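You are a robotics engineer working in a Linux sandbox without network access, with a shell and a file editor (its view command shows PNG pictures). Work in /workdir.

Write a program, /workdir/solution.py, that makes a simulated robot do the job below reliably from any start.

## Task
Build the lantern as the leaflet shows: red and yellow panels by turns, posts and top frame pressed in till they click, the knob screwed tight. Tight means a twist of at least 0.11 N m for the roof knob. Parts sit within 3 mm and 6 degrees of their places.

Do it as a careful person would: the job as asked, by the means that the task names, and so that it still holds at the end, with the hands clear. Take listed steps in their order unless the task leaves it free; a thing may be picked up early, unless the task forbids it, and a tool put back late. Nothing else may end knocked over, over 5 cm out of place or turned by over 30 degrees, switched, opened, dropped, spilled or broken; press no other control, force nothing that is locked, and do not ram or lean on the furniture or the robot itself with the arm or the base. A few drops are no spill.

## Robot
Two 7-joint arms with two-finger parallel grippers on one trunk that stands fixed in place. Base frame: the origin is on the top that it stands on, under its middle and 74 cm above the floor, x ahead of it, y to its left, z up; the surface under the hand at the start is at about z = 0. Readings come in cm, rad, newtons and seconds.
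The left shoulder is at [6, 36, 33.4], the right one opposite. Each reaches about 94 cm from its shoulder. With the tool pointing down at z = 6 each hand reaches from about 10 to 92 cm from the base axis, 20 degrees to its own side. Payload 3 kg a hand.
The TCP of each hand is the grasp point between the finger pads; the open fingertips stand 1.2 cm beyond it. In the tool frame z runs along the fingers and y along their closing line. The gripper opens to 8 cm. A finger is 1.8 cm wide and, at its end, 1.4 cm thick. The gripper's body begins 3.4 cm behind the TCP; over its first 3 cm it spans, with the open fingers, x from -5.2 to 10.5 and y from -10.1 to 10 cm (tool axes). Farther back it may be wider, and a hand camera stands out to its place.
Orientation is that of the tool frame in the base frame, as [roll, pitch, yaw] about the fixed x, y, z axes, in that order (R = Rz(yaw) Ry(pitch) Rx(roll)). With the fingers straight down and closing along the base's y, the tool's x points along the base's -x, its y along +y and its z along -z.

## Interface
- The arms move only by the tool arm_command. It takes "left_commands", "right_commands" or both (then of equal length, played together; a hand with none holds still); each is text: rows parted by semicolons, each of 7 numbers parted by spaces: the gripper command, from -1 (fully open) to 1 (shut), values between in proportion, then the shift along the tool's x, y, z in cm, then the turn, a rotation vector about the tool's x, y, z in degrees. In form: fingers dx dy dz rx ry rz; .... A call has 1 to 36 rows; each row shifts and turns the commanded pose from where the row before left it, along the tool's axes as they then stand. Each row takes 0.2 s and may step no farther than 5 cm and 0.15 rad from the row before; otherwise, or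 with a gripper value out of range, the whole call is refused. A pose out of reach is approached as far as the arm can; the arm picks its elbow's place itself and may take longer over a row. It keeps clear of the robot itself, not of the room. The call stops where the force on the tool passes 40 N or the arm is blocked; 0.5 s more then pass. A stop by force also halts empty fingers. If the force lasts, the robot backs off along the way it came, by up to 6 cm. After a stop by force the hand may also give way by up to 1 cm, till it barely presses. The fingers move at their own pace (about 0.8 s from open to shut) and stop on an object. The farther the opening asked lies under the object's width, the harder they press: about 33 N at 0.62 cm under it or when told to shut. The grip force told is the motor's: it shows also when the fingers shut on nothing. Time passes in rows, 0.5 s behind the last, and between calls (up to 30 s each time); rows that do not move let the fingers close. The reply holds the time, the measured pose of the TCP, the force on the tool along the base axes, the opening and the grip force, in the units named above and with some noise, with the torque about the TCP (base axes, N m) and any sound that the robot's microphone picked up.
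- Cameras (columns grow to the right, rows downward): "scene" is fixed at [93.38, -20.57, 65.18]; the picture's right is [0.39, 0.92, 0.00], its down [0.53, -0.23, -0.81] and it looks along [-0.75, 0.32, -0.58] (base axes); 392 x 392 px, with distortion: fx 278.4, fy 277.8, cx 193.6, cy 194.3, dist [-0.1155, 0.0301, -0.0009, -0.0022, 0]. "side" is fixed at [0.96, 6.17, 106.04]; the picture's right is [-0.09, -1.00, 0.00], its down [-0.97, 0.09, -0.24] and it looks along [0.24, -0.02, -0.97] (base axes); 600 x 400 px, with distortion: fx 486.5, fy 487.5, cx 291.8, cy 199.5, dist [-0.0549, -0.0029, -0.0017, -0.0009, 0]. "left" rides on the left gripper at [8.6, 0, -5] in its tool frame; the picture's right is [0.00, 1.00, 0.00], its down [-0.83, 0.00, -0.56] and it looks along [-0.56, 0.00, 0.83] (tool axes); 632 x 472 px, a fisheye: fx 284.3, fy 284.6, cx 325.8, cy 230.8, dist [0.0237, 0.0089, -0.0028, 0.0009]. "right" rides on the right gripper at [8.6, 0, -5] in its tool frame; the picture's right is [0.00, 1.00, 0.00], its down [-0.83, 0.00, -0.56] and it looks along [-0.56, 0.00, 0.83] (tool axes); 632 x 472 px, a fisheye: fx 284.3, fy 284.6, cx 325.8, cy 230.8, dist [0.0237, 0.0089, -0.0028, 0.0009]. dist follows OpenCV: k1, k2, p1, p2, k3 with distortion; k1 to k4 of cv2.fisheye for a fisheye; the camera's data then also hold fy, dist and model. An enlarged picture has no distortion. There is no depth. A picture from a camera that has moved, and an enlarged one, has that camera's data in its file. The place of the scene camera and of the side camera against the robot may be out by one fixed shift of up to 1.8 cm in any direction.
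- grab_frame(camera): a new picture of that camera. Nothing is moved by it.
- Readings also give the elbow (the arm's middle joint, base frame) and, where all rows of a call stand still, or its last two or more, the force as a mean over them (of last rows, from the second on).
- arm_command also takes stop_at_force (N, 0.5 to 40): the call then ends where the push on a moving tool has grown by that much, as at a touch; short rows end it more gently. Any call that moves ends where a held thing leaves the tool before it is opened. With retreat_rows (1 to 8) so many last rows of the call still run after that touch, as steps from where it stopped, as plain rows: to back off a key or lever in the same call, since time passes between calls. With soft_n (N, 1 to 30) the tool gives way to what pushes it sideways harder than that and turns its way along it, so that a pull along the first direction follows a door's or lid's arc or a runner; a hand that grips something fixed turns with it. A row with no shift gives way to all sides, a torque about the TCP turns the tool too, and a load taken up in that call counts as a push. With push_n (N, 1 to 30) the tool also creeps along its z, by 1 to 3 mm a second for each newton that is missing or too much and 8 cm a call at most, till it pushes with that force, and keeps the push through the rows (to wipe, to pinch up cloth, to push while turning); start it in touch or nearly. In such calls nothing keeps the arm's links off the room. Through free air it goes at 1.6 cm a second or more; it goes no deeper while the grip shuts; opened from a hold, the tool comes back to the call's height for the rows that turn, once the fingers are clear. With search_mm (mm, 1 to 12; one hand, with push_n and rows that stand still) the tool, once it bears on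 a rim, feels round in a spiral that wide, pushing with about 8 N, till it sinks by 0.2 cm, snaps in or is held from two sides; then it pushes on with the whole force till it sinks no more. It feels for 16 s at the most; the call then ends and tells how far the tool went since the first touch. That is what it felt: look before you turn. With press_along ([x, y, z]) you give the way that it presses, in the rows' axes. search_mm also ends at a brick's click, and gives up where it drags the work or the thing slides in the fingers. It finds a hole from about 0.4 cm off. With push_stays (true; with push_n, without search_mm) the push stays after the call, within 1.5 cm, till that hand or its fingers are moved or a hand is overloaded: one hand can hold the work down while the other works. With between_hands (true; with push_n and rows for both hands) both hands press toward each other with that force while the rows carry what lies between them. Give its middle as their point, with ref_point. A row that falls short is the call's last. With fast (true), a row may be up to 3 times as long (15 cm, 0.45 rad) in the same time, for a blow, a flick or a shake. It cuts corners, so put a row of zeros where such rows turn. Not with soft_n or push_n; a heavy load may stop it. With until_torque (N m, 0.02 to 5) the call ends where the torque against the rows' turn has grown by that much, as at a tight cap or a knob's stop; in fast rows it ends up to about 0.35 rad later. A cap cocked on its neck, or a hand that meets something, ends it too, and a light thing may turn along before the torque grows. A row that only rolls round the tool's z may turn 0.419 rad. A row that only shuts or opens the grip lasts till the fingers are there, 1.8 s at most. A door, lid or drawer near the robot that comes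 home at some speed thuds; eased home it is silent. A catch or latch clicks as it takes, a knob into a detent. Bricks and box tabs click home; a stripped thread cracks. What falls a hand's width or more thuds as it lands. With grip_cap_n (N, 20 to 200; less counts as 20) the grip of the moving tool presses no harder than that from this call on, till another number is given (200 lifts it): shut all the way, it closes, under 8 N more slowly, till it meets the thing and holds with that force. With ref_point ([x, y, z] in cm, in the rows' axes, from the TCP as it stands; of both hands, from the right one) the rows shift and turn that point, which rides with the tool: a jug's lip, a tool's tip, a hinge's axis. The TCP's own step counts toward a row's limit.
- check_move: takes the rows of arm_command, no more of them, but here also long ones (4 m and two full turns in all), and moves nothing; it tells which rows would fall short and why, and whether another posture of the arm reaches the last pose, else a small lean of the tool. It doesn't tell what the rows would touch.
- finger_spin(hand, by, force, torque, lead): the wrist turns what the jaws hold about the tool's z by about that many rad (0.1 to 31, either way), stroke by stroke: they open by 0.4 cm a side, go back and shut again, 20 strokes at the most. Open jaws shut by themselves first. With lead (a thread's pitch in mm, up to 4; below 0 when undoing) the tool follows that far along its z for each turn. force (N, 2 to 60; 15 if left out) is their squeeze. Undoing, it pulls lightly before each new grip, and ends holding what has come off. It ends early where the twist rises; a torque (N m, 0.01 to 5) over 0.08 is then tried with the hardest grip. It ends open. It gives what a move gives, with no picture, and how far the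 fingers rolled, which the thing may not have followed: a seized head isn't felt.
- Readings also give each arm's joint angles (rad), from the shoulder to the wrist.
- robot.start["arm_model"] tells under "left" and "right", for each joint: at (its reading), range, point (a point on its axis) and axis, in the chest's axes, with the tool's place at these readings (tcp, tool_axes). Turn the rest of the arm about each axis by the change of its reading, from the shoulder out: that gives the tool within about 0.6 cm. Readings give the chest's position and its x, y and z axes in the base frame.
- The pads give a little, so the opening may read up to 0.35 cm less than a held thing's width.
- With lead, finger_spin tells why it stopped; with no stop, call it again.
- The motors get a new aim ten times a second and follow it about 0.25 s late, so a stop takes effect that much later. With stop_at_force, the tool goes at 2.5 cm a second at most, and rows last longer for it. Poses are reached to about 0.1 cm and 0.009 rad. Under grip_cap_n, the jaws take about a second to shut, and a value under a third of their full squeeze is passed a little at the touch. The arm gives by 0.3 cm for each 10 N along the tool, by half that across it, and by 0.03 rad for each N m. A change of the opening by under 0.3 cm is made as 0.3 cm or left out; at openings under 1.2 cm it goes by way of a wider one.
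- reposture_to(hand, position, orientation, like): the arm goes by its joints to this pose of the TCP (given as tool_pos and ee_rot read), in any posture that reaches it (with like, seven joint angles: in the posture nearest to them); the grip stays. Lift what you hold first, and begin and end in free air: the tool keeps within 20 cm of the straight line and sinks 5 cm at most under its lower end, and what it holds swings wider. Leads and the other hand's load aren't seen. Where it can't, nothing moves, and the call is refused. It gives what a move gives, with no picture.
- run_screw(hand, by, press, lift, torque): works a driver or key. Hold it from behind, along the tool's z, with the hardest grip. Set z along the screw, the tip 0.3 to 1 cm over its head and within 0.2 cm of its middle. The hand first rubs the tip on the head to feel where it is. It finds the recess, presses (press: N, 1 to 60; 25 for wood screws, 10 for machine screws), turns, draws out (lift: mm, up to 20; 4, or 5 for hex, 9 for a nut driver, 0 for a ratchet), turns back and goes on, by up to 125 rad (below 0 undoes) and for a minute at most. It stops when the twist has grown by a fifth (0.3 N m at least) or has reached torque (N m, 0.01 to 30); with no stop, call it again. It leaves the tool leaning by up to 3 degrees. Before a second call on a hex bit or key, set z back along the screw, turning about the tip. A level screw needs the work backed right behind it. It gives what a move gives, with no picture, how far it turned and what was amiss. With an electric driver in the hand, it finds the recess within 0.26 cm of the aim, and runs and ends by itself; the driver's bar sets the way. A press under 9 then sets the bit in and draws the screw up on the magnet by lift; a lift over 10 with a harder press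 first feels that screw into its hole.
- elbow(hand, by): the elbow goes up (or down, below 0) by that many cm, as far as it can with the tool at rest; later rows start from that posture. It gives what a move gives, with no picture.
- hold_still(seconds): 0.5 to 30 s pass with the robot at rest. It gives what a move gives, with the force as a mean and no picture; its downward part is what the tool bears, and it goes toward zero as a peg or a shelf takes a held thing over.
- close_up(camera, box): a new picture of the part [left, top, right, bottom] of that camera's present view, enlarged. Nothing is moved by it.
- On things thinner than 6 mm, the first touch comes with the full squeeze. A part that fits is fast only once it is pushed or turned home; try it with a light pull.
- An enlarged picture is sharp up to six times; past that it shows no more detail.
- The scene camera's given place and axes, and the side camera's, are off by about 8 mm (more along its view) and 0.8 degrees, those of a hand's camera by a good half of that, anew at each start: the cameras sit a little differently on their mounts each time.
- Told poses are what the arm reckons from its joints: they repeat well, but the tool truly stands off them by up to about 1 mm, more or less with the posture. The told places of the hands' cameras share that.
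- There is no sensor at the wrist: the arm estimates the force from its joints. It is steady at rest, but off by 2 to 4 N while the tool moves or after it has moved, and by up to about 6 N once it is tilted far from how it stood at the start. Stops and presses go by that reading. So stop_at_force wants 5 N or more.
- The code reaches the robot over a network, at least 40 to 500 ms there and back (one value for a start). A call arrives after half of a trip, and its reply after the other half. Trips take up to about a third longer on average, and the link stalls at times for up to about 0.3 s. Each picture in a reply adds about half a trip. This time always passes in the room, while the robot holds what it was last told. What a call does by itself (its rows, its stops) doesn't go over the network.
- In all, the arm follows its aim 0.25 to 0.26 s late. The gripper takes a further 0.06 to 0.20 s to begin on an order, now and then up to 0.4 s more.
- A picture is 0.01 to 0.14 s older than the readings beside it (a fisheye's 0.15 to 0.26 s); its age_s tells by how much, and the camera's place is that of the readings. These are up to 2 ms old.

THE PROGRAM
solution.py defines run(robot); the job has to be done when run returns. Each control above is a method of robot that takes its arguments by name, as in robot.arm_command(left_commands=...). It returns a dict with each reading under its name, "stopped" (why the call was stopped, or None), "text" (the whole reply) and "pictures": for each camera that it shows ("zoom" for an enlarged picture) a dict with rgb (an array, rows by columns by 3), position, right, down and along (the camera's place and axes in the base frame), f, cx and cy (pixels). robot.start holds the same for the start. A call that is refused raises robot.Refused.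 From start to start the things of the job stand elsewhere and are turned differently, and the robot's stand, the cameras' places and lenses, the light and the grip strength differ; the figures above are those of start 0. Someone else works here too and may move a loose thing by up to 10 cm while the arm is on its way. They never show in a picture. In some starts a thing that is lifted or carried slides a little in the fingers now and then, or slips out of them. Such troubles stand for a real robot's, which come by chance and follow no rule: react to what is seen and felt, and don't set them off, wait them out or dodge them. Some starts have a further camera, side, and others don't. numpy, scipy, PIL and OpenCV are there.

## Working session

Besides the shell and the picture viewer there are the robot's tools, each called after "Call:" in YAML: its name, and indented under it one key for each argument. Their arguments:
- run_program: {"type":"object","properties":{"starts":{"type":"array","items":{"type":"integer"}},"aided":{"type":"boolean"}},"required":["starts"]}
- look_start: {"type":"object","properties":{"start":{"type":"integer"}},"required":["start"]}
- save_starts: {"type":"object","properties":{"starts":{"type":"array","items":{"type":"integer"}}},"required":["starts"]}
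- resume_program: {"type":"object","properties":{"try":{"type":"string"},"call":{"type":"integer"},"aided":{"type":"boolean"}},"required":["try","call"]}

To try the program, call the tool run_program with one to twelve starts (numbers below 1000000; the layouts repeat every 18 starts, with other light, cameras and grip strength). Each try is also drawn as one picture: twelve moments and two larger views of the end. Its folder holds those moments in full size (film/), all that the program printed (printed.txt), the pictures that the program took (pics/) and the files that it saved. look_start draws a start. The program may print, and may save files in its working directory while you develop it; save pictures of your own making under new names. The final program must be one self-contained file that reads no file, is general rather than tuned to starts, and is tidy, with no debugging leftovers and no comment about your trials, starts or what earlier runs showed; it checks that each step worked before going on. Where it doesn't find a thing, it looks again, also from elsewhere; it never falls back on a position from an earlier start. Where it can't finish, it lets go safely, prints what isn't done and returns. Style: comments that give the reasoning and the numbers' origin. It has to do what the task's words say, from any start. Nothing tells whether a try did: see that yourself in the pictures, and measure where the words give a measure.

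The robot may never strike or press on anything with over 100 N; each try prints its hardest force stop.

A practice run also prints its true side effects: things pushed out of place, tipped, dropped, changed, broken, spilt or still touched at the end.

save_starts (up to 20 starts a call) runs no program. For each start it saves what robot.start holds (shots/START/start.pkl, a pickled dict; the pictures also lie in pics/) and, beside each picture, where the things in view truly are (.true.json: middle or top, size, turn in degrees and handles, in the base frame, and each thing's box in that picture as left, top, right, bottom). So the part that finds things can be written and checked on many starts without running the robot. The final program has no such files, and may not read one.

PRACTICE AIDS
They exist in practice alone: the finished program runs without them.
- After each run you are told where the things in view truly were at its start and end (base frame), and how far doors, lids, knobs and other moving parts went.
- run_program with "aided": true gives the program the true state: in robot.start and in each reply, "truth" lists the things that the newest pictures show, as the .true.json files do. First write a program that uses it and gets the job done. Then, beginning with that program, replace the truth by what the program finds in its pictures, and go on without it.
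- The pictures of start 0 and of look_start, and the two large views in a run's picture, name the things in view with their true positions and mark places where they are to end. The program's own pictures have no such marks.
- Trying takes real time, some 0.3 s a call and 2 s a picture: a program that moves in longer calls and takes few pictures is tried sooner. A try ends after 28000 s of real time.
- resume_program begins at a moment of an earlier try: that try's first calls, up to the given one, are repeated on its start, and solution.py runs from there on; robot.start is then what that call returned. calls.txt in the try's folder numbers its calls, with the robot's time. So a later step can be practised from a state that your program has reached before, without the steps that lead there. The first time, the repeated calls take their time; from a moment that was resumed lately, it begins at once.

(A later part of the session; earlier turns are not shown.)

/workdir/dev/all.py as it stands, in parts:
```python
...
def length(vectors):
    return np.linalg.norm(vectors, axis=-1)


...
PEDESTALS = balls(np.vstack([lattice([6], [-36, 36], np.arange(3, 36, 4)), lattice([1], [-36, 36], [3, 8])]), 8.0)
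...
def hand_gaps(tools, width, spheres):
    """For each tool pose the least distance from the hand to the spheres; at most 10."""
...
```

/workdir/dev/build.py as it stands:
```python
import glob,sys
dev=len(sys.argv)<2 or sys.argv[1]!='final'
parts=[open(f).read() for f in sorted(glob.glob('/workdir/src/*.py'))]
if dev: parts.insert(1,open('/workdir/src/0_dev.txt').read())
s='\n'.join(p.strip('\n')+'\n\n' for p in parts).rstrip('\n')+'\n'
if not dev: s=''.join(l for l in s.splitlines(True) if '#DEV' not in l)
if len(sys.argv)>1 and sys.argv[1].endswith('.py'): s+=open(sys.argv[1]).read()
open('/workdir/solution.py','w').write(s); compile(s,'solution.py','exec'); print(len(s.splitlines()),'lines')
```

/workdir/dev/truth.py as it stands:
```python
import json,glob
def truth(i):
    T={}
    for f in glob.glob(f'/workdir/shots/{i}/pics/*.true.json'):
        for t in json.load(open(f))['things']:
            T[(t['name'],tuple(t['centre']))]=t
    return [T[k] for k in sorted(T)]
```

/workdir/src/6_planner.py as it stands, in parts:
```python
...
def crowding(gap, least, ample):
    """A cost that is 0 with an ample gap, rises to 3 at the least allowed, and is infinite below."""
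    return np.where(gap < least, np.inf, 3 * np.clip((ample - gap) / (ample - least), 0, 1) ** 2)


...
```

```bash
cd /workdir; cat src/6_planner*
```

```text
# ------------------------------------------------------------------------------------------------
# Choosing arms, grips and routes
# ------------------------------------------------------------------------------------------------

class Unfinished(Exception):
    """The job can't go on."""


class Setback(Exception):
    """A step went wrong, and is to be tried again after a new look."""


# One way to move a part: the arm, the tool's pose at the pick, the part's pose in the tool frame,
# the part's width and the jaws' opening, the part's pose at the goal, and its seat on the base
# (None if it is only set down).
Way = namedtuple("Way", "arm tool hold width opening goal seat")

LOOK_HEIGHT = 7.0       # a part is measured from this far above its grip
FINGER_ROOM = 0.6       # beside the part, for each open finger


def crowding(gap, least, ample):
    """A cost that is 0 with an ample gap, rises to 3 at the least allowed, and is infinite below."""
    return np.where(gap < least, np.inf, 3 * np.clip((ample - gap) / (ample - least), 0, 1) ** 2)


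def squared(pose):
    """A lying round part's pose, spun about its own axis till its y is level."""
    if abs(pose[2, 2]) > 0.9:
        return pose
    level = unit(np.cross(UP, pose[:3, 2]))
    out = pose.copy()
    out[:3, :2] = np.c_[np.cross(level, pose[:3, 2]), level]
    return out


class Planner:
    def __init__(self, arms, table):
        self.arms, self.table = arms, table
        self.busy = set(arms)       # the arms that aren't parked

    def obstacles(self, *without):
        return np.vstack([self.table.spheres(*without), MAST])

    def costs(self, arm, tools, width, obstacles):
        """How awkward each tool pose is; infinite where it can't be taken."""
        costs = np.full(len(tools), np.inf)
        keep = np.flatnonzero((tools[:, 2, 2] < 0.1)
                              & (lowest(tools, width) > self.table.floor(tools[:, :3, 3]) - 0.03))
        if not len(keep):
            return costs
        strain, _, links = arm.postures(tools[keep])
        # The robot keeps its hands about 6 cm away from its pedestals.
        strain += crowding(hand_gaps(tools[keep], width, PEDESTALS), 4.0, 10.0)
        keep, links, strain = (values[np.isfinite(strain)] for values in (keep, links, strain))
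        if not len(keep):
            return costs
        tall = np.vstack([obstacles[obstacles[:, 2] > 4], PEDESTALS])
        room = (cdist(links.reshape(-1, 3), tall[:, :3]) - tall[:, 3]).min(1).reshape(len(keep), -1)
        room = np.minimum(room, links[..., 2] - 1.5).min(1) - 6.0       # the links' radius
        lean = np.arccos(np.clip(-tools[keep, 2, 2], -1, 1))
        costs[keep] = (strain + 1.2 * lean ** 2 + 0.4 * lean + crowding(room, 0.0, 5.0)
                       + crowding(hand_gaps(tools[keep], width, obstacles), 0.15, 1.3))
        return costs

    # ---- routes

    def clear_route(self, arm, start, goal, held=None, hold=None):
        """The lowest route that keeps the hand, and what it holds, 2 cm clear on the way across.
        At 26 cm a held post passes over the standing ones, and the fingers over the knob."""
        obstacles = self.obstacles(held)
        roll = arm.reading("joint angles")[6] if np.allclose(start, arm.pose) else None
        for height in (26, 32, 40):
            path = arm.route(start, goal, height, roll)
            poses = subdivided([start, *path], 3, 10)
            poses = poses[(poses[:, 2, 3] > height - 0.1)
                          & (np.minimum(*(length(poses[:, :2, 3] - end[:2, 3]) for end in (start, goal))) > 0.5)]
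            gap = hand_gaps(poses, OPEN, obstacles).min(initial=10)
            if held is not None:
                gap = min([gap] + [sphere_gap(moved_balls(pose @ hold, held.kind.spheres), obstacles) for pose in poses])
            if gap > 2.0:
                break
        return path

    def use(self, arm):
        """Parks the other arm out at its own side."""
        for other in self.busy - {arm}:
            self.busy.remove(other)
            self.travel(other, shift(32, 64 * other.side, 38) @ downward(45 * other.side))

    def travel(self, arm, goal, held=None, hold=None):
        path = self.clear_route(arm, arm.pose, goal, held, hold)
        stopped = arm.follow(path)
        error = step_between(arm.pose, goal)
        if held is None and not stopped and (length(error[:3]) > 2 or length(error[3:]) > 0.1):
            # The elbow has wandered into a corner; going by the joints in free air undoes that.
            arm.follow([raised(arm.pose, max(0, 38 - arm.pose[2, 3]))])
            arm.reposture(raised(goal, max(0, 38 - goal[2, 3])))
            stopped = arm.follow([goal])
            error = step_between(arm.pose, goal)
        note("travel", arm.name, goal[:3, 3], error, stopped)  #DEV
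        if stopped or length(error[:3]) > 2 or length(error[3:]) > 0.1:
            raise Setback(f"the {arm.name} arm didn't get through")

    def go(self, arm, goal):
        self.use(arm)
        self.busy.add(arm)
        self.travel(arm, goal)

    def first_reachable(self, options):
        """Goes to the cheapest of (cost, arm, tool pose) that the robot can reach; returns the arm."""
        for cost, arm, tool in sorted(options, key=lambda option: option[0])[:12]:
            self.use(arm)
            if np.isfinite(cost) and arm.reaches(self.clear_route(arm, arm.pose, tool)):
                self.go(arm, tool)
                return arm
        raise Setback("no place to look from")

    def go_and_see(self, thing, earlier):
        """Brings a hand camera to where it sees the thing freely, from another side than before."""
        sight = unit(np.array([-0.35, 0.0, 1.0]))       # in the tool frame; it passes the fingers
        near = 16 + np.ptp(thing.spheres[:, :3], axis=0).max()
        tools = np.array([downward(yaw, pitch) for yaw in range(0, 360, 30) for pitch in (-15, 0, 20, 45, 65)] * 2)
        distances = np.repeat([near, near + 10], len(tools) // 2)
        eyes = thing.middle - distances[:, None] * (tools[:, :3, :3] @ sight)
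        tools[:, :3, 3] = eyes - tools[:, :3, :3] @ self.arms[0].camera[:3, 3]
        blockers = np.vstack([self.obstacles(thing), PEDESTALS])
        blockers = blockers[length(blockers[:, :3] - thing.middle) < near + 20]
        costs = 0.1 * (distances - near) + 12 * np.array([hidden(eye, thing.spheres[:, :3], blockers).mean() for eye in eyes])
        costs += crowding(hand_gaps(tools, OPEN, self.obstacles()), 2.5, 5.0)
        for view in earlier:
            costs += [0.15 * max(0, 40 - angle_between(eye - thing.middle, view.eye - thing.middle)) for eye in eyes]
        options = []
        for arm in self.arms:
            total = costs + self.costs(arm, tools, OPEN, self.obstacles()) + (arm not in self.busy)
            options += [(cost, arm, tool) for cost, tool in zip(total, tools)]
        return self.first_reachable(options)

    # ---- grips and goals

    def picks(self, thing):
        """Ways to take the thing, with their costs; they have no goal yet."""
        kind, obstacles = thing.kind, self.obstacles(thing)
        pose = thing.pose if kind.period else squared(thing.pose)
        # A light part that lies free turns into line as the jaws close, so they may come askew.
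        slews = (0, -15, 15, -30, 30) if kind in (KNOB, POST) and abs(pose[2, 2]) < 0.3 else (0,)
        found = []
        for grip, slew in itertools.product(kind.grips, slews):
            opening = min(OPEN, max(1.4, grip.width + 2 * FINGER_ROOM + 0.06 * abs(slew)))
            turned = shift(*thing.middle) @ turn("z", slew) @ shift(*-thing.middle) @ pose
            tilts = np.arange(-130, 131, 10)
            tools = np.array([turned @ turn("z", spin) @ grip.frame @ downward(0, tilt)
                              for tilt in tilts for spin in grip.spins])
            # A low part is taken as deep as the top under it lets the fingertips go.
            lift = np.maximum(0, self.table.floor(tools[:, :3, 3]) + 0.15 - lowest(tools, opening))
            tools[:, 2, 3] += np.minimum(lift, 1.05)
            fits = np.flatnonzero((lift < 1.25) & (np.abs(tools[:, 2, 1]) < 0.35) & (tools[:, 2, 2] < 0.1))
            fits = fits[hand_gaps(tools[fits], opening, thing.spheres) > 0.1]
            for arm in self.arms if len(fits) else ():
                costs = np.full(len(tools), np.inf)
                costs[fits] = self.costs(arm, tools[fits], opening, obstacles)
                costs += grip.cost + lift + abs(slew) / 12 + 0.3 * (arm not in self.busy)
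                for row in np.arange(len(tools)).reshape(len(tilts), -1):
                    found += [(costs[k], Way(arm, tools[k], inverse(tools[k]) @ turned, grip.width, opening, None, None))
                              for k in row[np.argsort(costs[row])[:4]] if np.isfinite(costs[k])]
        return found

    def goals(self, thing, seats):
        """Where the thing may go, as (cost, pose, seat). Setting it down for a new grip costs extra."""
        kind, base = thing.kind, self.table.of(BASE)[0].pose
        goals = [(0.0, base @ seat, seat) for seat in seats]
        extra = 6.0 + 6 * thing.set_down
        if kind in self.table.stands:
            others = [other.pose[:3, 3] for other in self.table.things if other.racked]
            stands = [stand for stand in self.table.stands[kind]
                      if all(length(stand[:3, 3] - other) > 2 for other in others)]
            # Those farthest from the robot leave the most grips open.
            goals += [(extra + 0.7 * k, stand, None) for k, stand in enumerate(sorted(stands, key=lambda s: -s[0, 3])[:2])]
        for spot in self.free_spots(thing) if kind not in (FRAME, ROOF) else ():
            if kind not in self.table.stands:
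                # The knob stands up by itself from 20 degrees; it would tip only from 33.
                goals += [(extra + lean / 10, shift(*spot) @ shift(0, 0, 0.86 * np.sin(np.radians(lean))) @ turn("z", yaw)
                           @ turn("y", lean), None) for lean in ((0, 10, 20) if kind is KNOB else (0,))
                          for yaw in (range(0, 360, 30) if lean else (0,))]
            if abs(thing.pose[2, 2]) < 0.5:
                goals += [(extra + 6, shift(*spot) @ turn("z", yaw) @ kind.rests[1], None) for yaw in range(0, 360, 30)]
        return goals

    def free_spots(self, thing):
        """The roomiest flat spot before each arm."""
        spots = self.table.spots((28, 47), (-54, 55), 3)
        obstacles = self.obstacles(thing)
        room = (cdist(spots[:, :2], obstacles[:, :2]) - obstacles[:, 3])
        merit = np.minimum(room.min(1), 9) + 0.3 * np.minimum(room[:, obstacles[:, 2] > 3].min(1), 20)
        merit -= 0.05 * length(np.abs(spots[:, :2]) - (40, 25))
        return [spots[np.argmax(np.where(side * spots[:, 1] > 0, merit, -np.inf))] for side in (-1, 1)]

    def places(self, thing, way, goals):
        """The way completed by each of its best goals, with their costs."""
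        kind, options = thing.kind, []
        for cost, pose, seat in goals:
            upright = pose[2, 2] > 0.999
            for spin in range(0, 360, kind.period or 15) if upright else (0, 180):
                spun = turn("z", spin)
                options.append((cost, pose @ spun, None if seat is None else seat @ spun))
        tools = np.array([pose for _, pose, _ in options]) @ inverse(way.hold)
        costs = self.costs(way.arm, tools, max(1.4, way.width + 2 * FINGER_ROOM), self.obstacles(thing))
        costs += [cost for cost, _, _ in options]
        final = np.array([seat is not None for _, _, seat in options])
        if kind is KNOB:
            # It is screwed on by turning about the tool's axis.
            costs[final & (tools[:, 2, 2] > -0.996)] = np.inf
        costs[(np.abs(tools[:, 2, 1]) > 0.2) | (lowest(tools, way.width) < 0.1 + self.table.floor(tools[:, :3, 3]))] = np.inf
        best = [k for group in (final, ~final) for k in np.flatnonzero(group)[np.argsort(costs[group])[:4]]]
        return [(costs[k], way._replace(goal=options[k][1], seat=options[k][2])) for k in best if np.isfinite(costs[k])]

    def delivery(self, thing, way, start):
        """The path from the start to the way's goal."""
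        tool = way.goal @ inverse(way.hold)
        return self.clear_route(way.arm, start, tool, thing, way.hold)

    def choose(self, thing, seats):
        """The cheapest way to move the thing that the robot confirms. Goals are worked out only for
        the picks that come to the front of the queue."""
        goals, order = self.goals(thing, seats), itertools.count()
        queue = [(cost, next(order), way) for cost, way in self.picks(thing)]
        heapq.heapify(queue)
        approaches, checks = {}, 0
        while queue and checks < 60:
            cost, _, way = heapq.heappop(queue)
            if way.goal is None:
                for extra, whole in self.places(thing, way, goals):
                    heapq.heappush(queue, (cost + extra, next(order), whole))
                continue
            arm, key = way.arm, (way.arm.name, way.tool.tobytes())
            if key not in approaches:
                self.use(arm)
                path = self.clear_route(arm, arm.pose, way.tool)
                approaches[key], checks = path if arm.reaches(path) else None, checks + 1
                note(" pick?", round(cost, 1), arm.name, describe(way.tool), approaches[key] is not None, arm.link.readings["text"][:170])  #DEV
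            if approaches[key] is not None:
                checks += 1
                if arm.reaches(approaches[key] + self.delivery(thing, way, way.tool)):
                    note("WAY", round(cost, 1), arm.name, describe(way.tool), "->", describe(way.goal @ inverse(way.hold)), way.seat is not None, way.width)  #DEV
                    return way
                note(" place?", round(cost, 1), describe(way.goal @ inverse(way.hold)), arm.link.readings["text"][:170])  #DEV
        raise Setback(f"no way to take the {thing.kind.name}")

    def choose_again(self, thing, way, seats):
        """A new goal for a thing that has shifted in the fingers."""
        for _, whole in sorted(self.places(thing, way, self.goals(thing, seats)), key=lambda option: option[0]):
            if way.arm.reaches(self.delivery(thing, whole, way.arm.pose)):
                return whole
        return None
```

```bash
cd /workdir; cat src/7_job*; cat dev/t8.py; cat dev/t1.py
```

```text
# ------------------------------------------------------------------------------------------------
# The job
# ------------------------------------------------------------------------------------------------

SEEN = 0.3          # colour score; true finds reach 0.35 to 0.9
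CONFIRMED = 0.45    # share of edges; true fits reach 0.65 to 0.95

# Tool poses (x, y, z, yaw, pitch) from which the left camera overlooks the table; the right one's
# are their mirror images. The first three are always taken; the others serve a wider search.
OUTLOOKS = [(38, 34, 36, -15, 0), (38, 29, 36, -90, 0), (34, 24, 36, -175, 0),
            (32, 10, 30, -180, 0), (36, 52, 34, -150, 0), (50, 36, 34, 0, 0)]


def around(point, radius):
    return [(middle - radius, middle + radius) for middle in point[:2]]


class Builder:
    def __init__(self, robot):
        self.link, self.table = Link(robot), Table()
        self.arms = [Arm(self.link, "left"), Arm(self.link, "right")]
        self.planner = Planner(self.arms, self.table)
        self.base = None
        self.held = None        # the arm that holds a part, and the part

    # ---- looking

    def robot_parts(self, arm):
        """What of the robot may stand in this arm's pictures, besides its own fingers."""
        return np.vstack([PEDESTALS, MAST] + [other.spheres for other in self.arms if other is not arm])

    def glance(self, arm):
        view = arm.glance(self.robot_parts(arm))
        if arm.table is not None:
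            view.colours = colour_maps(view, arm.table)
        return view

    def zoom(self, arm, spheres, margin=0.5):
        corners = (spheres[:, None, :3] + (spheres[:, None, 3:] + margin) * np.vstack([np.eye(3), -np.eye(3)]))
        view = arm.zoom(corners.reshape(-1, 3), self.robot_parts(arm))
        view.colours = colour_maps(view, arm.table)
        return view

    def measure(self, kind, pose, views, sigma, *without, blockers=NO_BALLS):
        """Fits a pose, leaving out the edges that other things hide."""
        spheres = np.vstack([self.table.spheres(*without), blockers])
        spheres = spheres[length(spheres[:, :3] - pose[:3, 3]) < 30] * [1, 1, 1, 0.85]
        found, fit = fit_pose(kind, pose, views, sigma, spheres)
        overlay(kind, pose, found, fit, views, sigma, spheres)  #DEV
        return found, fit

    def outlook(self, arm, x, y, z, yaw, pitch):
        self.planner.go(arm, shift(x, y * arm.side, z) @ downward(yaw * arm.side, pitch))
        arm.rest()
        return self.glance(arm)

    def survey(self):
        """Finds everything, and calibrates the cameras on the way."""
        for arm in self.arms:
            arm.follow([raised(arm.pose, max(0, 37 - arm.pose[2, 3]))])
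        views = {}
        for arm in self.arms:
            views[arm] = [self.outlook(arm, *place) for place in OUTLOOKS[:3]]
            arm.table = table_chroma(views[arm])
            for view in views[arm]:
                view.colours = colour_maps(view, arm.table)
        every = [view for arm in self.arms for view in views[arm]]
        self.find_large_things(every)
        for arm in reversed(self.arms):
            self.calibrate(arm)
            for view in views[arm]:
                view.remount(arm.mount)
        base = self.base.pose
        self.find_large_things(every)
        self.base.pose = base
        self.table.read_racks(every)
        for kind in (HOLDER, KNOB, CANDLE):
            pose, score = self.table.find(kind, every, rests=kind.rests[:2 if kind is KNOB else 1])
            note("found", kind.name, describe(pose), score)  #DEV
            self.table.things.append(Thing(kind, pose))

    def find_large_things(self, views):
        """The trays lie to either side and the leaflet at the back, all squarely to the robot."""
        self.table.things, square = [], (-10, 0, 10)
        for kind, area, yaws in ((TRAY, [(15, 55), (0, 55)], square), (TRAY, [(15, 55), (-55, 0)], square),
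                                 (LEAFLET, [(50, 90), (-30, 30)], square), (ROOF, Table.AREA, None),
                                 (BASE, Table.AREA, None), (FRAME, Table.AREA, None)):
            pose, score = self.table.find(kind, views, area, kind.rests[:1], yaws)
            note("found", kind.name, describe(pose), score)  #DEV
            if score < SEEN / 2:
                raise Setback(f"the {kind.name} wasn't found")
            self.table.things.append(Thing(kind, pose))
        self.base = self.table.of(BASE)[0]

    def calibrate(self, arm):
        """Finds how the camera truly sits on the hand, from the base seen from four sides.

        The base's height is known. A mount error moves the base's apparent place round with the
        hand's yaw, and the far picture tells an error of angle from one of place."""
        views, apparent = [], []
        for yaw, height, aside in ((-180, 20, (2, 0)), (-90, 14, (0, 0)), (-90, 34, (0, 22)), (0, 17, (-3, 0))):
            x, y = self.base.pose[:2, 3]
            self.planner.go(arm, shift(x + aside[0], y + aside[1] * arm.side, height) @ downward(yaw * arm.side))
            arm.rest()
            view = self.zoom(arm, self.base.spheres, 1.5)
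            pose, _ = self.table.search(BASE, [view], self.base).refine(self.base.pose[None], spread(0.8, 0.5, 0, 3))
            pose, fit = self.measure(BASE, pose, [view], spread(0.4, 0.8, 0.5, 2), self.base)
            if fit.share < CONFIRMED:
                raise Setback("the base isn't where it was seen")
            views.append(view)
            apparent.append(pose)

        def placing(values, view):
            return (inverse(view.told @ nudged(np.eye(4), values[:6]))
                    @ nudged(self.base.pose, [*values[6:8], 0, 0, 0, values[8]]))

        def misses(values):
            holes = circle(6, 2.25, 6)
            return np.concatenate([(view.pixels(apply(placing(values, view), holes)) - view.project(apply(pose, holes))).ravel()
                                   for view, pose in zip(views, apparent)] + [values / doubt])

        doubt = np.r_[spread(0.6, 0.6, 0.5, 0.5), 2, 2, 0.1]
        rough = least_squares(misses, np.zeros(9)).x
        fit = fit_edges(BASE, views, lambda step, view: placing(rough + step, view),
                        np.r_[spread(0.1, 0.1, 0.25, 0.25), 0.1, 0.1, 0.01])
        values = rough + fit.step
        note("mount", arm.name, values, fit.share, fit.doubt)  #DEV
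        if fit.share < 0.65:
            raise Setback("the base moved while the camera was calibrated")
        arm.mount = values[:6]
        self.base.pose = nudged(self.base.pose, [*values[6:8], 0, 0, 0, values[8]])

    def inspect(self, thing):
        """Measures a loose thing from two sides. Returns the whole pictures and whether it is there."""
        kind, wholes, zooms = thing.kind, [], []
        for _ in range(2):
            arm = self.planner.go_and_see(thing, zooms)
            arm.rest()
            wholes.append(self.glance(arm))
            pose, score = self.table.find(kind, wholes, around(thing.middle, 13), without=[thing])
            note("inspect", kind.name, describe(pose), score)  #DEV
            if score < SEEN / 2:
                return wholes, False
            thing.pose = pose
            zooms.append(self.zoom(arm, thing.spheres, 1.5))
        search = self.table.search(kind, zooms, thing)
        level, _ = search.refine(thing.pose[None], spread(0.3, 0, 0, 5))
        pose, fit = self.measure(kind, level, zooms, spread(0.3, 0.08, 0.7, 5), thing)
        if fit.share < 0.7:
            # It may lie on a rim or on another thing.
            askew, _ = search.refine(level[None], spread(0.5, 0.6, 8, 8), 10)
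            pose, fit = max((pose, fit), self.measure(kind, askew, zooms, spread(0.3, 0.3, 4, 4), thing),
                            key=lambda result: result[1].share)
        thing.pose, thing.racked = pose, False
        thing.known = fit.share > CONFIRMED and search.scores(pose[None])[0] > SEEN / 2
        return wholes, thing.known

    def locate(self, thing):
        """Looks where the thing should be, then over the whole table from more and more places."""
        views, places = [], [(arm, place) for place in OUTLOOKS for arm in self.arms]
        places.sort(key=lambda entry: entry[0].side * thing.middle[1] < 0)
        while True:
            wholes, there = self.inspect(thing)
            if there:
                return
            views += wholes
            score = 0
            while score < SEEN:
                if not places:
                    raise Unfinished(f"the {thing.kind.name} can't be found")
                views += [self.outlook(arm, *place) for arm, place in places[:3]]
                del places[:3]
                thing.pose, score = self.table.find(thing.kind, views, without=[thing])
                note("search", thing.kind.name, describe(thing.pose), score)  #DEV

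    def seated(self):
        return [thing for thing in self.table.things if thing.seat is not None]

    def move_lantern(self, pose):
        self.base.pose = pose
        for thing in self.seated():
            thing.pose = pose @ thing.seat

    def sight_lantern(self, arm, held, blockers):
        """Measures the lantern afresh, since it stands loose and each push may shift it."""
        parts = self.seated()
        model = Lantern(parts)
        spheres = np.vstack([self.base.spheres] + [part.spheres for part in parts])
        view = self.zoom(arm, spheres[spheres[:, 2] > 12] if self.table.of(FRAME)[0] in parts else spheres)
        pose, fit = self.measure(model, self.base.pose, [view], spread(0.2, 0.08, 0.2, 1.5), held, blockers=blockers)
        if fit.share < CONFIRMED:
            whole = self.glance(arm)
            found, score = self.table.find(BASE, [whole], around(self.base.middle, 13), without=[self.base, held, *parts])
            yaw = heading(self.base.pose[:3, 0])
            self.move_lantern(shift(*found[:3, 3]) @ turn("z", yaw + wrapped(heading(found[:3, 0]) - yaw, 60)))
            return False
        self.move_lantern(pose)
        return True

    def sight_hold(self, arm, thing, hold):
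        """The held part's pose in the tool frame. The jaws centre it, but it may have slid along them."""
        tool = arm.pose
        view = self.zoom(arm, moved_balls(tool @ hold, thing.kind.spheres))
        fits = []
        for sigma in (np.r_[0.12, 0.06, 0.1, np.radians([0.4, 1.2, 1.5])], np.r_[0.5, 0.06, 0.6, np.radians([0.4, 6, 4])]):
            fit = fit_edges(thing.kind, [view], lambda step, view: inverse(view.pose) @ tool @ nudged(np.eye(4), step) @ hold, sigma)
            fits.append((fit.share, nudged(np.eye(4), fit.step) @ hold))
            overlay(thing.kind, tool @ hold, tool @ fits[-1][1], fit, [view], sigma, NO_BALLS, "hold")  #DEV
            if fit.share > 0.8:
                break
        tight, wide = fits[0], fits[-1]
        return wide[1] if wide[0] > max(tight[0] + 0.08, CONFIRMED) else tight[1]

    # ---- handling

    def pick(self, thing, way):
        """Takes the thing up; returns the way with the hold that came about."""
        arm, kind = way.arm, thing.kind
        arm.fingers = -1.0
        self.planner.go(arm, raised(way.tool, LOOK_HEIGHT))
        arm.rest()
        view = self.zoom(arm, thing.spheres, 1.0)
        if thing.racked:
            pose, fit = self.measure(Upper(kind, 1.7), thing.pose, [view], spread(0.35, 0.05, 0.8, 1), thing)
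        else:
            pose, fit = self.measure(kind, thing.pose, [view], spread(0.25, 0.05, 0.5, 2), thing)
        if fit.share < CONFIRMED:
            raise Setback(f"the {kind.name} isn't where it was")
        tool = pose @ inverse(thing.pose) @ way.tool
        thing.pose = pose
        if thing.racked:
            self.table.remember_stand(thing)
        arm.fingers = 1 - way.opening / 4
        arm.follow([raised(tool, LOOK_HEIGHT), raised(tool, 4.5)], stop_at_force=12)
        arm.settle(raised(tool, 4.5), 0.08)
        arm.follow([tool], stop_at_force=12)
        if length(arm.pose[:3, 3] - tool[:3, 3]) > 0.35:
            raise Setback(f"the hand met something on its way to the {kind.name}")
        arm.settle(tool, 0.08)
        off = (inverse(arm.pose) @ tool)[:3, 3] * [1, 0, 1]
        arm.set_width(0)
        note("gripped", kind.name, arm.width, off)  #DEV
        if not max(0.12, way.width - 0.45) < arm.width < way.width + 0.5:
            arm.set_width(way.opening)
            raise Setback(f"the {kind.name} wasn't caught")
        self.held, thing.racked = (arm, thing), False
        return way._replace(hold=shift(*off) @ way.hold)

    def check_hold(self, way):
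        """Raises a setback if the part has slipped out. It is then sought under the hand."""
        if way.arm.width < 0.5 * way.width:
            thing, self.held = self.held[1], None
            where = apply(way.arm.pose @ way.hold, thing.kind.spheres[:, :3]).mean(0) * [1, 1, 0]
            thing.pose = shift(*where) @ shift(*-apply(thing.kind.rests[-1], thing.kind.spheres[:, :3]).mean(0) * [1, 1, 0]) @ thing.kind.rests[-1]
            raise Setback(f"the {thing.kind.name} slipped out")

    def carry(self, thing, way, goal):
        try:
            self.planner.travel(way.arm, goal, thing, way.hold)
        finally:
            self.check_hold(way)

    def aim(self, thing, way):
        """Hovers over the goal and measures both the part and the lantern; returns the way corrected."""
        arm, kind = way.arm, thing.kind
        for _ in range(3):
            hover = raised(way.goal, kind.fitting.hover) @ inverse(way.hold)
            if way.seat is not None and kind in (FRAME, ROOF):
                # These hide the lantern under them, so it is sighted past their side.
                sides = np.array([raised(hover @ shift(0, side * 14), 2) for side in (-1, 1)])
                hover = sides[np.argmin(self.planner.costs(arm, sides, way.width, self.planner.obstacles(thing))
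                                        + 0.02 * length(sides[:, :3, 3] - arm.shoulder))]
            if length(arm.pose[:2, 3] - hover[:2, 3]) < 1.5 and length(step_between(arm.pose, hover)[3:]) < 0.15:
                arm.follow([hover])
            else:
                self.carry(thing, way, hover)
            arm.rest()
            self.check_hold(way)
            way = way._replace(hold=self.sight_hold(arm, thing, way.hold))
            if way.seat is None:
                return way
            there = self.sight_lantern(arm, thing, moved_balls(arm.pose @ way.hold, kind.spheres))
            way = way._replace(goal=self.base.pose @ way.seat)
            if there:
                return way
        raise Setback("the lantern can't be made out")

    def lower(self, thing, way, dither):
        """Lowers the part by feel and presses it home; returns how far it stays above its goal."""
        arm, fitting = way.arm, thing.kind.fitting
        tool = shift(*dither) @ way.goal @ inverse(way.hold)
        depth = fitting.depth if way.seat is not None else 1.6 * (thing.kind in self.table.stands)

        def above():
            self.check_hold(way)
            return arm.pose[2, 3] - tool[2, 3]

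        if length(arm.pose[:2, 3] - tool[:2, 3]) > 1.5:
            arm.follow([raised(tool, arm.pose[2, 3] - tool[2, 3])])
        if fitting.hover > depth + 3:
            arm.settle(raised(tool, fitting.hover - 0.5), 0.05)
        if not arm.follow([raised(tool, depth + 0.5)], stop_at_force=8):
            arm.settle(raised(tool, depth + 0.5))
            note(" settled", step_between(arm.pose, raised(tool, depth + 0.5)))  #DEV
            arm.follow([raised(tool, -0.8)], stop_at_force=8)
        note(" touch", above(), arm.reading("contact_force"))  #DEV
        if way.seat is not None and fitting.clicks and above() < depth - 0.35:
            arm.follow([raised(arm.pose, -above() - 1.5)], stop_at_force=fitting.force)
            arm.rest()
            note(" pressed", above(), arm.reading("contact_force"), self.link.clicks)  #DEV
        return above()

    def put(self, thing, way, seats):
        """Brings the held part to its goal and lets go."""
        arm, kind, clicks = way.arm, thing.kind, self.link.clicks
        for dither in [np.zeros(3), np.zeros(3), *circle(0.13, 0, 4, 45)]:
            way = self.aim(thing, way)
            tool = way.goal @ inverse(way.hold)
            if not np.isfinite(self.planner.costs(arm, tool[None], way.width + 0.4, self.planner.obstacles(thing))[0]):
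                way = self.aim(thing, self.planner.choose_again(thing, way, seats) or way)
            short = self.lower(thing, way, dither)
            if short < 0.3 and (way.seat is None or not kind.fitting.clicks or self.link.clicks > clicks):
                break
        else:
            raise Setback(f"the {kind.name} doesn't go in")
        if kind is KNOB and way.seat is not None:
            self.screw(arm, way)
        self.let_go(way)
        thing.pose, thing.seat = way.goal, way.seat
        if way.seat is None:
            thing.racked = thing.known = kind in self.table.stands and way.goal[2, 2] > 0.9
            thing.set_down += 1

    def let_go(self, way):
        way.arm.set_width(min(OPEN, max(1.4, way.width + 2 * FINGER_ROOM)))
        self.held = None
        way.arm.follow([raised(way.arm.pose, 3)], stop_at_force=12)
        way.arm.fingers = -1.0 if way.width > 2 else way.arm.fingers
        way.arm.follow([raised(way.arm.pose, LOOK_HEIGHT - 3)])

    def verify(self, thing, arm):
        """Looks whether the part has stayed in its seat."""
        arm.rest()
        view = self.zoom(arm, thing.spheres)
        pose, fit = self.measure(thing.kind, thing.pose, [view], spread(0.15, 0.25, 1.5, 1), thing)

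    def screw(self, arm, way):
        centre = way.goal[:3, 3]
        for _ in range(6):
            reply = self.link.call("finger_spin", hand=arm.name, by=10, force=20, torque=0.16, lead=1)
            note(" spin", arm.pose[:3, 3] - centre, reply["text"].splitlines()[-3:], arm.reading("wrist_torque"))  #DEV
            arm.fingers = 1 - arm.width / 4
            upright = shift(*centre[:2], arm.pose[2, 3]) @ downward(heading(-arm.pose[:3, 0]))
            if reply["stopped"]:
                break
            arm.settle(upright, 0.06)
        else:
            raise Setback("the knob doesn't get tight")

    def install(self, kind, seats):
        """Puts one more part of this kind into one of the seats."""
        for _ in range(8):
            loose = [thing for thing in self.table.of(kind) if thing.seat is None]
            # Taking the farthest first frees the racks' far places for those that need a new grip.
            thing = max(loose, key=lambda thing: (not thing.racked or thing.set_down > 0, thing.pose[0, 3]))
            free = [seat for seat in seats if all(length(seat[:3, 3] - other.seat[:3, 3]) > 1
                                                  for other in self.table.of(kind) if other.seat is not None)]
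            note("=====", kind.name, describe(thing.pose), self.link.readings["clock"])  #DEV
            try:
                if not thing.known:
                    self.locate(thing)
                way = self.pick(thing, self.planner.choose(thing, free))
                self.put(thing, way, free)
                if thing.seat is not None:
                    self.verify(thing, way.arm)
                    return
            except Setback as setback:
                print(f"{setback}; trying again")
                note("SETBACK", setback)  #DEV
                thing.known = False
                if self.held:
                    raise Unfinished(str(setback))
        raise Unfinished(f"the {kind.name} couldn't be put in")

    def build(self):
        for attempt in range(3):
            try:
                self.survey()
                break
            except Setback as setback:
                print(f"{setback}; looking again")
        for kind, seats in STEPS:
            for _ in seats:
                self.install(kind, seats)
        self.planner.use(None)


def run(robot):
    builder = Builder(robot)
    try:
        builder.build()
        print("The lantern is built.")
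    except Unfinished as reason:
        print(f"Not finished: {reason}.")
exec(open('/workdir/dev/t1.py').read())
# planner dry run with a fake robot
W=pickle.load(open('/workdir/dev/worlds.pkl','rb')); TR=pickle.load(open('/workdir/dev/truth.pkl','rb'))
K={k.name:k for k in (TRAY,LEAFLET,BASE,HOLDER,CANDLE,POST,RED,YELLOW,FRAME,ROOF,KNOB)}
class R: 
    start=pickle.load(open('/workdir/shots/0/start.pkl','rb'))
Arm.reaches=lambda s,p:True
Planner.use=lambda s,a:None
_note=note
def note(*a):
    if a[0]=='WAY': _note(*a)
for l in map(int,sys.argv[1:]):
    b=Builder(R()); tb=b.table; tb.things=[Thing(K[n],p,K[n] in (POST,RED,YELLOW)) for n,p in W[l]]
    tb.of(CANDLE)[0].pose=tpose(TR[l]['battery candle'][0])
    sl=[t.pose for t in tb.of(RED)+tb.of(YELLOW)]; tb.stands={POST:[t.pose for t in tb.of(POST)],RED:sl,YELLOW:sl}
    print('LAYOUT',l)
    for kind,seats in STEPS:
        for _ in seats:
          for rep in range(4):
            loose=[t for t in tb.of(kind) if t.seat is None]; th=max(loose,key=lambda t:(not t.racked or t.set_down>0,t.pose[0,3]))
            free=[s for s in seats if all(length(s[:3,3]-o.seat[:3,3])>1 for o in tb.of(kind) if o.seat is not None)]
            print('%-8s'%kind.name[:8],end='')
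            try: w=b.planner.choose(th,free)
            except Setback as e: print('FAIL',e,describe(th.pose)); th.seat=free[0]; th.pose=tb.of(BASE)[0].pose@free[0]; break
            th.pose,th.seat=w.goal,w.seat; th.set_down+=1; th.racked=w.seat is None and kind in tb.stands
            if kind is KNOB and w.goal[2,2]>.8: th.pose=shift(*w.goal[:2,3],tb.floor(w.goal[None,:3,3])[0])
            if w.seat is not None: break
import sys,glob,pickle,time
import os
_p=[open(f).read() for f in sorted(glob.glob('/workdir/src/*.py'))]; _p.insert(1,open('/workdir/src/0_dev.txt').read().replace('open("log.txt", "w")','sys.stdout'))
open('/workdir/dev/all.py','w').write(''.join(_p)); exec(compile(''.join(_p),'/workdir/dev/all.py','exec'))
np.set_printoptions(precision=3,suppress=True,linewidth=170)
def rundir(l): return glob.glob(f'/workdir/runs/00[89]_start{l+18}')[0]
def ld(f,m=np.zeros(6)):
    d=pickle.load(open(f,'rb')); v=View(d['pic'],m); v.S=d['S']; v.hand=d['hand']; v.truth=d.get('truth') or d['S'].get('truth')
    v.tool=shift(*v.S[v.hand+'_tool_pos']); v.tool[:3,:3]=Rotation.from_euler('xyz',v.S[v.hand+'_ee_rot']).as_matrix(); return v
def draw(v,kind,pose,gain=1.3):
    im=np.clip(v.picture['rgb']*gain,0,255).astype(np.uint8)
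    e=kind.outline(apply(inverse(pose),v.eye[None])[0])
    for p in v.project(apply(pose,e.points)):
        if abs(p).max()<5000: cv2.circle(im,tuple(int(a) for a in p*16),14,(0,255,0),-1,cv2.LINE_AA,4)
    return im
def save(ims,cols=3,scale=1,f='/workdir/view/a.png'):
    H=max(i.shape[0] for i in ims); W=max(i.shape[1] for i in ims)
    ims=[np.pad(i,((0,H-i.shape[0]),(0,W-i.shape[1]),(0,0))) for i in ims]; cols=min(cols,len(ims))
    ims+=[ims[0]*0]*(-len(ims)%cols)
    im=np.vstack([np.hstack(ims[k:k+cols]) for k in range(0,len(ims),cols)])
    cv2.imwrite(f,cv2.resize(im,None,fx=scale,fy=scale,interpolation=cv2.INTER_AREA)[...,::-1])
sys.path.insert(0,'/workdir/dev')
from truth import truth
def tpose(t): return shift(*t['centre'][:2],t['foot_top_z'][0])@turn('z',t['yaw'])
import os
CAL=pickle.load(open('/workdir/dev/cal.pkl','rb')) if os.path.exists('/workdir/dev/cal.pkl') else None
def sv(l,n): return ld(f'{rundir(l)}/{n}.pkl',CAL[l,n[0]][0])
def rect(v,T,xs,ys,step=2,gain=1.4):
    from geo import grid
    P=apply(T,np.stack([*np.meshgrid(xs,ys),np.zeros((len(ys),len(xs)))],-1))
    u=v.project(P).astype(np.float32)
    return grid(cv2.remap(v.picture['rgb'],u[...,0],u[...,1],cv2.INTER_CUBIC),xs,ys,step,gain)
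```

View /workdir/start0/pics/000_scene.png

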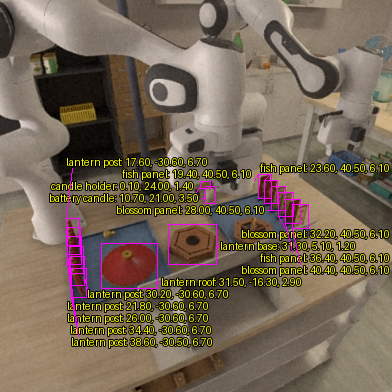

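```bash
cd /workdir; ls runs | tail -5; ls dev
```

```text
015_start16
016_start16
017_start16
018_start16
019_start16
all.py
build.py
cal.pkl
collect.py
exlib.py
exlib2.py
geo.py
kin.py
m1.py
m2.py
m3.py
m4.py
m5.py
m6.py
m7.py
m8.py
m9.py
mont.py
mount0r.npy
mount16l.npy
mount16r.npy
probe1.txt
t1.py
t2.py
t3.py
t4.py
t5.py
t6.py
t7.py
t8.py
t9.py
truth.pkl
truth.py
v1.py
v2.py
v3.py
worlds.pkl
```

```bash
cd /workdir; python3 - <<'E'
import re
p='src/6_planner.py'; s=open(p).read()
old=s[s.index("        # The robot keeps its hands about 6 cm away"):s.index("        keep, links, strain = (values")]
new='''        # The robot keeps its wrists about 18 cm from its pedestals' axes, but not its fingers or cameras.
        clear = cdist(links[:, :3].reshape(-1, 3), PEDESTALS[:, :3]).reshape(len(keep), -1).min(1)
        strain += crowding(clear, 17.0, 23.0) + crowding(hand_gaps(tools[keep], width, PEDESTALS), 0.8, 5.0)
        strain += 0.04 * np.maximum(0, length(tools[keep, :2, 3] - arm.shoulder[:2]) - 45)
'''
s=s.replace(old,new)
s=s.replace("1.2 * lean ** 2 + 0.4 * lean","1.0 * lean ** 2 + 1.0 * lean")
open(p,'w').write(s)
E
time python3 dev/t8.py 17 4
```

```text
LAYOUT 17
candle h   3 WAY 2.1 left (42.54 37.56 3.10 t0.0 h101 y-79) -> (27.85 -5.45 4.30 t0.0 h172 y-8) True 4.5
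candle     4 WAY 5.4 left (0.20 11.60 4.20 t0.0 h95 y-85) -> (27.85 -5.45 5.70 t0.0 h-173 y7) True 3.6
post       8 WAY 1.1 right (38.44 -41.17 10.60 t20.0 h-15 y-15) -> (22.32 -3.12 11.30 t20.0 h52 y52) True 1.2
post      15 WAY 1.8 right (34.24 -41.15 10.60 t20.0 h-15 y-15) -> (33.38 -7.78 11.30 t20.0 h52 y52) True 1.2
post      19 WAY 2.5 right (30.04 -41.14 10.60 t30.0 h-15 y165) -> (28.60 -11.40 11.30 t30.0 h37 y-143) True 1.2
post      24 WAY 2.9 left (25.84 -41.12 10.60 t20.0 h45 y-135) -> (27.10 0.51 11.30 t20.0 h-23 y157) True 1.2
post      28 WAY 3.7 left (21.64 -41.11 10.60 t20.0 h15 y-165) -> (32.63 -1.82 11.30 t20.0 h67 y-113) True 1.2
post      31 WAY 6.8 left (17.44 -41.09 10.60 t30.0 h15 y-165) -> (23.07 -9.07 11.30 t30.0 h-23 y157) True 1.2
red pane  31 WAY 1.7 right (36.23 30.47 10.30 t0.0 h-89 y91) -> (29.87 -0.66 10.90 t0.0 h157 y-23) True 0.3
red pane  31 WAY 6.0 right (23.64 30.33 10.90 t20.0 h-89 y91) -> (30.99 -9.59 11.50 t20.0 h37 y-143) True 0.3
red pane  32 WAY 13.8 right (19.44 30.29 11.60 t20.0 h1 y-179) -> (36.23 30.47 11.60 t20.0 h-179 y1) False 4.4
red pane  32 WAY 2.3 left (36.23 30.47 10.30 t0.0 h91 y-89) -> (22.69 -6.09 10.90 t0.0 h97 y-83) True 0.3
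yellow p  32 WAY 1.1 left (40.43 30.51 10.30 t0.0 h-89 y91) -> (24.71 -1.31 10.90 t0.0 h37 y-143) True 0.3
yellow p  32 WAY 1.6 right (32.03 30.42 10.30 t0.0 h-89 y91) -> (33.00 -4.80 10.90 t0.0 h-83 y97) True 0.3
yellow p  32 WAY 3.0 right (27.84 30.38 10.30 t0.0 h-89 y91) -> (25.83 -10.23 10.90 t0.0 h157 y-23) True 0.3
top fram  33 WAY 0.8 left (34.89 16.01 4.30 t10.0 h-29 y151) -> (27.85 -5.45 16.10 t10.0 h97 y-83) True 2.2
roof      33 WAY 1.2 left (31.25 -25.72 5.35 t0.0 h167 y-13) -> (27.85 -5.45 18.35 t0.0 h172 y-8) True 3.0
knob      37 WAY 12.7 left (17.57 -29.47 2.93 t33.2 h4 y-152) -> (28.39 23.32 2.36 t50.4 h-43 y-45) False 2.55
knob      39 WAY 1.4 right (28.00 24.00 2.05 t0.0 h-90 y90) -> (27.85 -5.45 20.29 t0.0 h22 y-158) True 2.55
LAYOUT 4
candle h  45 WAY 2.0 right (25.08 -6.75 3.10 t0.0 h-164 y16) -> (39.36 -10.52 4.30 t0.0 h31 y-149) True 4.5
candle    46 WAY 1.4 right (12.10 11.40 4.70 t10.0 h-8 y172) -> (39.36 -10.52 6.20 t10.0 h16 y-164) True 3.6
post      47 WAY 0.1 right (47.99 -46.60 10.60 t0.0 h-16 y164) -> (44.59 -13.47 11.30 t0.0 h-149 y31) True 1.2
post      48 WAY 0.4 right (43.80 -46.53 10.60 t0.0 h-46 y134) -> (39.31 -4.52 11.30 t0.0 h136 y-44) True 1.2
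post      51 WAY 0.8 right (39.60 -46.46 10.60 t10.0 h-16 y-16) -> (39.42 -16.52 11.30 t10.0 h31 y31) True 1.2
post      55 WAY 1.3 right (35.40 -46.39 10.60 t20.0 h-16 y-16) -> (34.20 -13.57 11.30 t20.0 h16 y16) True 1.2
post      58 WAY 2.0 right (31.20 -46.32 10.60 t30.0 h-16 y164) -> (34.14 -7.57 11.30 t30.0 h31 y-149) True 1.2
post      62 WAY 2.9 right (27.00 -46.25 10.60 t30.0 h-31 y-31) -> (44.53 -7.47 11.30 t30.0 h31 y31) True 1.2
red pane  62 WAY 0.7 left (46.45 25.35 10.30 t0.0 h90 y-90) -> (34.17 -10.57 10.90 t0.0 h91 y-89) True 0.3
red pane  62 WAY 1.4 right (33.85 25.35 10.30 t0.0 h-90 y90) -> (42.00 -14.99 10.90 t0.0 h-149 y31) True 0.3
red pane  62 WAY 1.2 right (29.65 25.35 10.30 t0.0 h-90 y90) -> (41.92 -5.99 10.90 t0.0 h151 y-29) True 0.3
yellow p  63 WAY 0.5 left (50.65 25.35 10.30 t0.0 h90 y-90) -> (36.72 -6.04 10.90 t0.0 h-149 y31) True 0.3
yellow p  63 WAY 1.4 left (42.25 25.35 10.30 t0.0 h90 y-90) -> (36.81 -15.04 10.90 t0.0 h151 y-29) True 0.3
yellow p  63 WAY 1.3 right (38.05 25.35 10.30 t0.0 h-90 y90) -> (44.56 -10.47 10.90 t0.0 h-89 y91) True 0.3
top fram  64 WAY 0.8 left (44.92 10.93 4.30 t0.0 h-31 y149) -> (39.36 -10.52 16.10 t0.0 h91 y-89) True 2.2
roof      64 WAY 0.7 right (41.04 -32.33 5.35 t10.0 h9 y-171) -> (39.36 -10.52 18.35 t10.0 h31 y-149) True 3.0
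knob      65 WAY 18.0 left (20.65 -36.44 1.59 t20.0 h-20 y160) -> (35.74 18.73 2.19 t20.0 h-30 y150) False 2.55
knob     100 WAY 17.8 right (35.74 18.73 2.19 t20.0 h150 y-30) -> (36.79 -39.00 2.36 t50.0 h-0 y-0) False 2.55
knob     103 WAY 1.2 right (37.00 -39.00 2.05 t0.0 h-90 y90) -> (39.36 -10.52 20.29 t0.0 h31 y-149) True 2.55
real	1m46.318s
user	1m11.859s
sys	0m0.361s
```

```bash
cd /workdir; python3 dev/build.py
```

```text
1752 lines
```

Call:
run_program:
  starts: [16]
  aided: true

```text
start 16: the program crashed; ended at 85 s after 47 calls; force stops 0; side effects: none; picture: runs/020_start16/film.png
truly, at the start (base frame, cm): lantern base middle [39.0, 0.0, 1.2], turned -90.0 degrees; candle holder middle [25.4, -2.7, 1.4], turned -48.0 degrees; battery candle middle [14.7, 24.1, 3.5], turned 100.0 degrees; fish panel middle [26.7, 35.2, 6.1], turned -88.0 degrees; blossom panel middle [35.3, 35.5, 6.1], turned -88.0 degrees; fish panel middle [30.9, 35.3, 6.1], turned -88.0 degrees; blossom panel middle [39.5, 35.6, 6.1], turned -88.0 degrees; fish panel middle [43.7, 35.7, 6.1], turned -88.0 degrees; blossom panel middle [47.7, 35.8, 6.1], turned -88.0 degrees; lantern roof middle [42.0, -21.1, 2.9], turned -91.0 degrees; lantern post middle [27.8, -35.2, 6.7], turned -91.0 degrees; lantern post middle [32.0, -35.2, 6.7], turned -91.0 degrees; lantern post middle [36.2, -35.3, 6.7], turned -91.0 degrees; lantern post middle [40.4, -35.4, 6.7], turned -91.0 degrees; lantern post middle [44.6, -35.5, 6.7], turned -91.0 degrees; lantern post middle [48.8, -35.5, 6.7], turned -91.0 degrees
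truly, at the end (base frame, cm): lantern base middle [39.0, 0.0, 1.2], turned -90.0 degrees; candle holder middle [25.4, -2.7, 1.4], turned -48.0 degrees; battery candle middle [14.7, 24.1, 3.5], turned 100.0 degrees; fish panel middle [26.7, 35.2, 6.1], turned -88.0 degrees; blossom panel middle [35.3, 35.5, 6.1], turned -88.0 degrees; fish panel middle [30.9, 35.3, 6.1], turned -88.0 degrees; blossom panel middle [39.5, 35.6, 6.1], turned -88.0 degrees; fish panel middle [43.7, 35.7, 6.1], turned -88.0 degrees; blossom panel middle [47.7, 35.8, 6.1], turned -88.0 degrees; lantern roof middle [42.0, -21.1, 2.9], turned -91.0 degrees; lantern post middle [27.8, -35.2, 6.7], turned -91.0 degrees; lantern post middle [32.0, -35.2, 6.7], turned -91.0 degrees; lantern post middle [36.2, -35.3, 6.7], turned -91.0 degrees; lantern post middle [40.4, -35.4, 6.7], turned -91.0 degrees; lantern post middle [44.6, -35.5, 6.7], turned -91.0 degrees; lantern post middle [48.8, -35.5, 6.7], turned -91.0 degrees
Traceback (most recent call last):
  File "solution.py", line 1749, in run
    builder.build()
    ~~~~~~~~~~~~~^^
  File "solution.py", line 1736, in build
    self.survey()
    ~~~~~~~~~~~^^
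  File "solution.py", line 1426, in survey
    pose, score = self.table.find(kind, every, rests=kind.rests[:2 if kind is KNOB else 1])
                  ~~~~~~~~~~~~~~~^^^^^^^^^^^^^^^^^^^^^^^^^^^^^^^^^^^^^^^^^^^^^^^^^^^^^^^^^^
  File "solution.py", line 812, in find
    return self.search(kind, views, *without).best(spots, rests or kind.rests, yaws)
           ~~~~~~~~~~~~~~~~~~~~~~~~~~~~~~~~~~~~~~~^^^^^^^^^^^^^^^^^^^^^^^^^^^^^^^^^^
  File "solution.py", line 755, in best
    scores = self.scores(poses)
  File "solution.py", line 720, in scores
    value = sample(maps[colour], pixels)
  File "solution.py", line 207, in sample
    return cv2.remap(image, pixels[..., 0], pixels[..., 1], cv2.INTER_LINEAR,
           ~~~~~~~~~^^^^^^^^^^^^^^^^^^^^^^^^^^^^^^^^^^^^^^^^^^^^^^^^^^^^^^^^^
cv2.error: OpenCV(4.12.0) /io/opencv/modules/imgproc/src/imgwarp.cpp:1713: error: (-215:Assertion failed) dst.cols < SHRT_MAX && dst.rows < SHRT_MAX && src.cols < SHRT_MAX && src.rows < SHRT_MAX in function 'remap'
```

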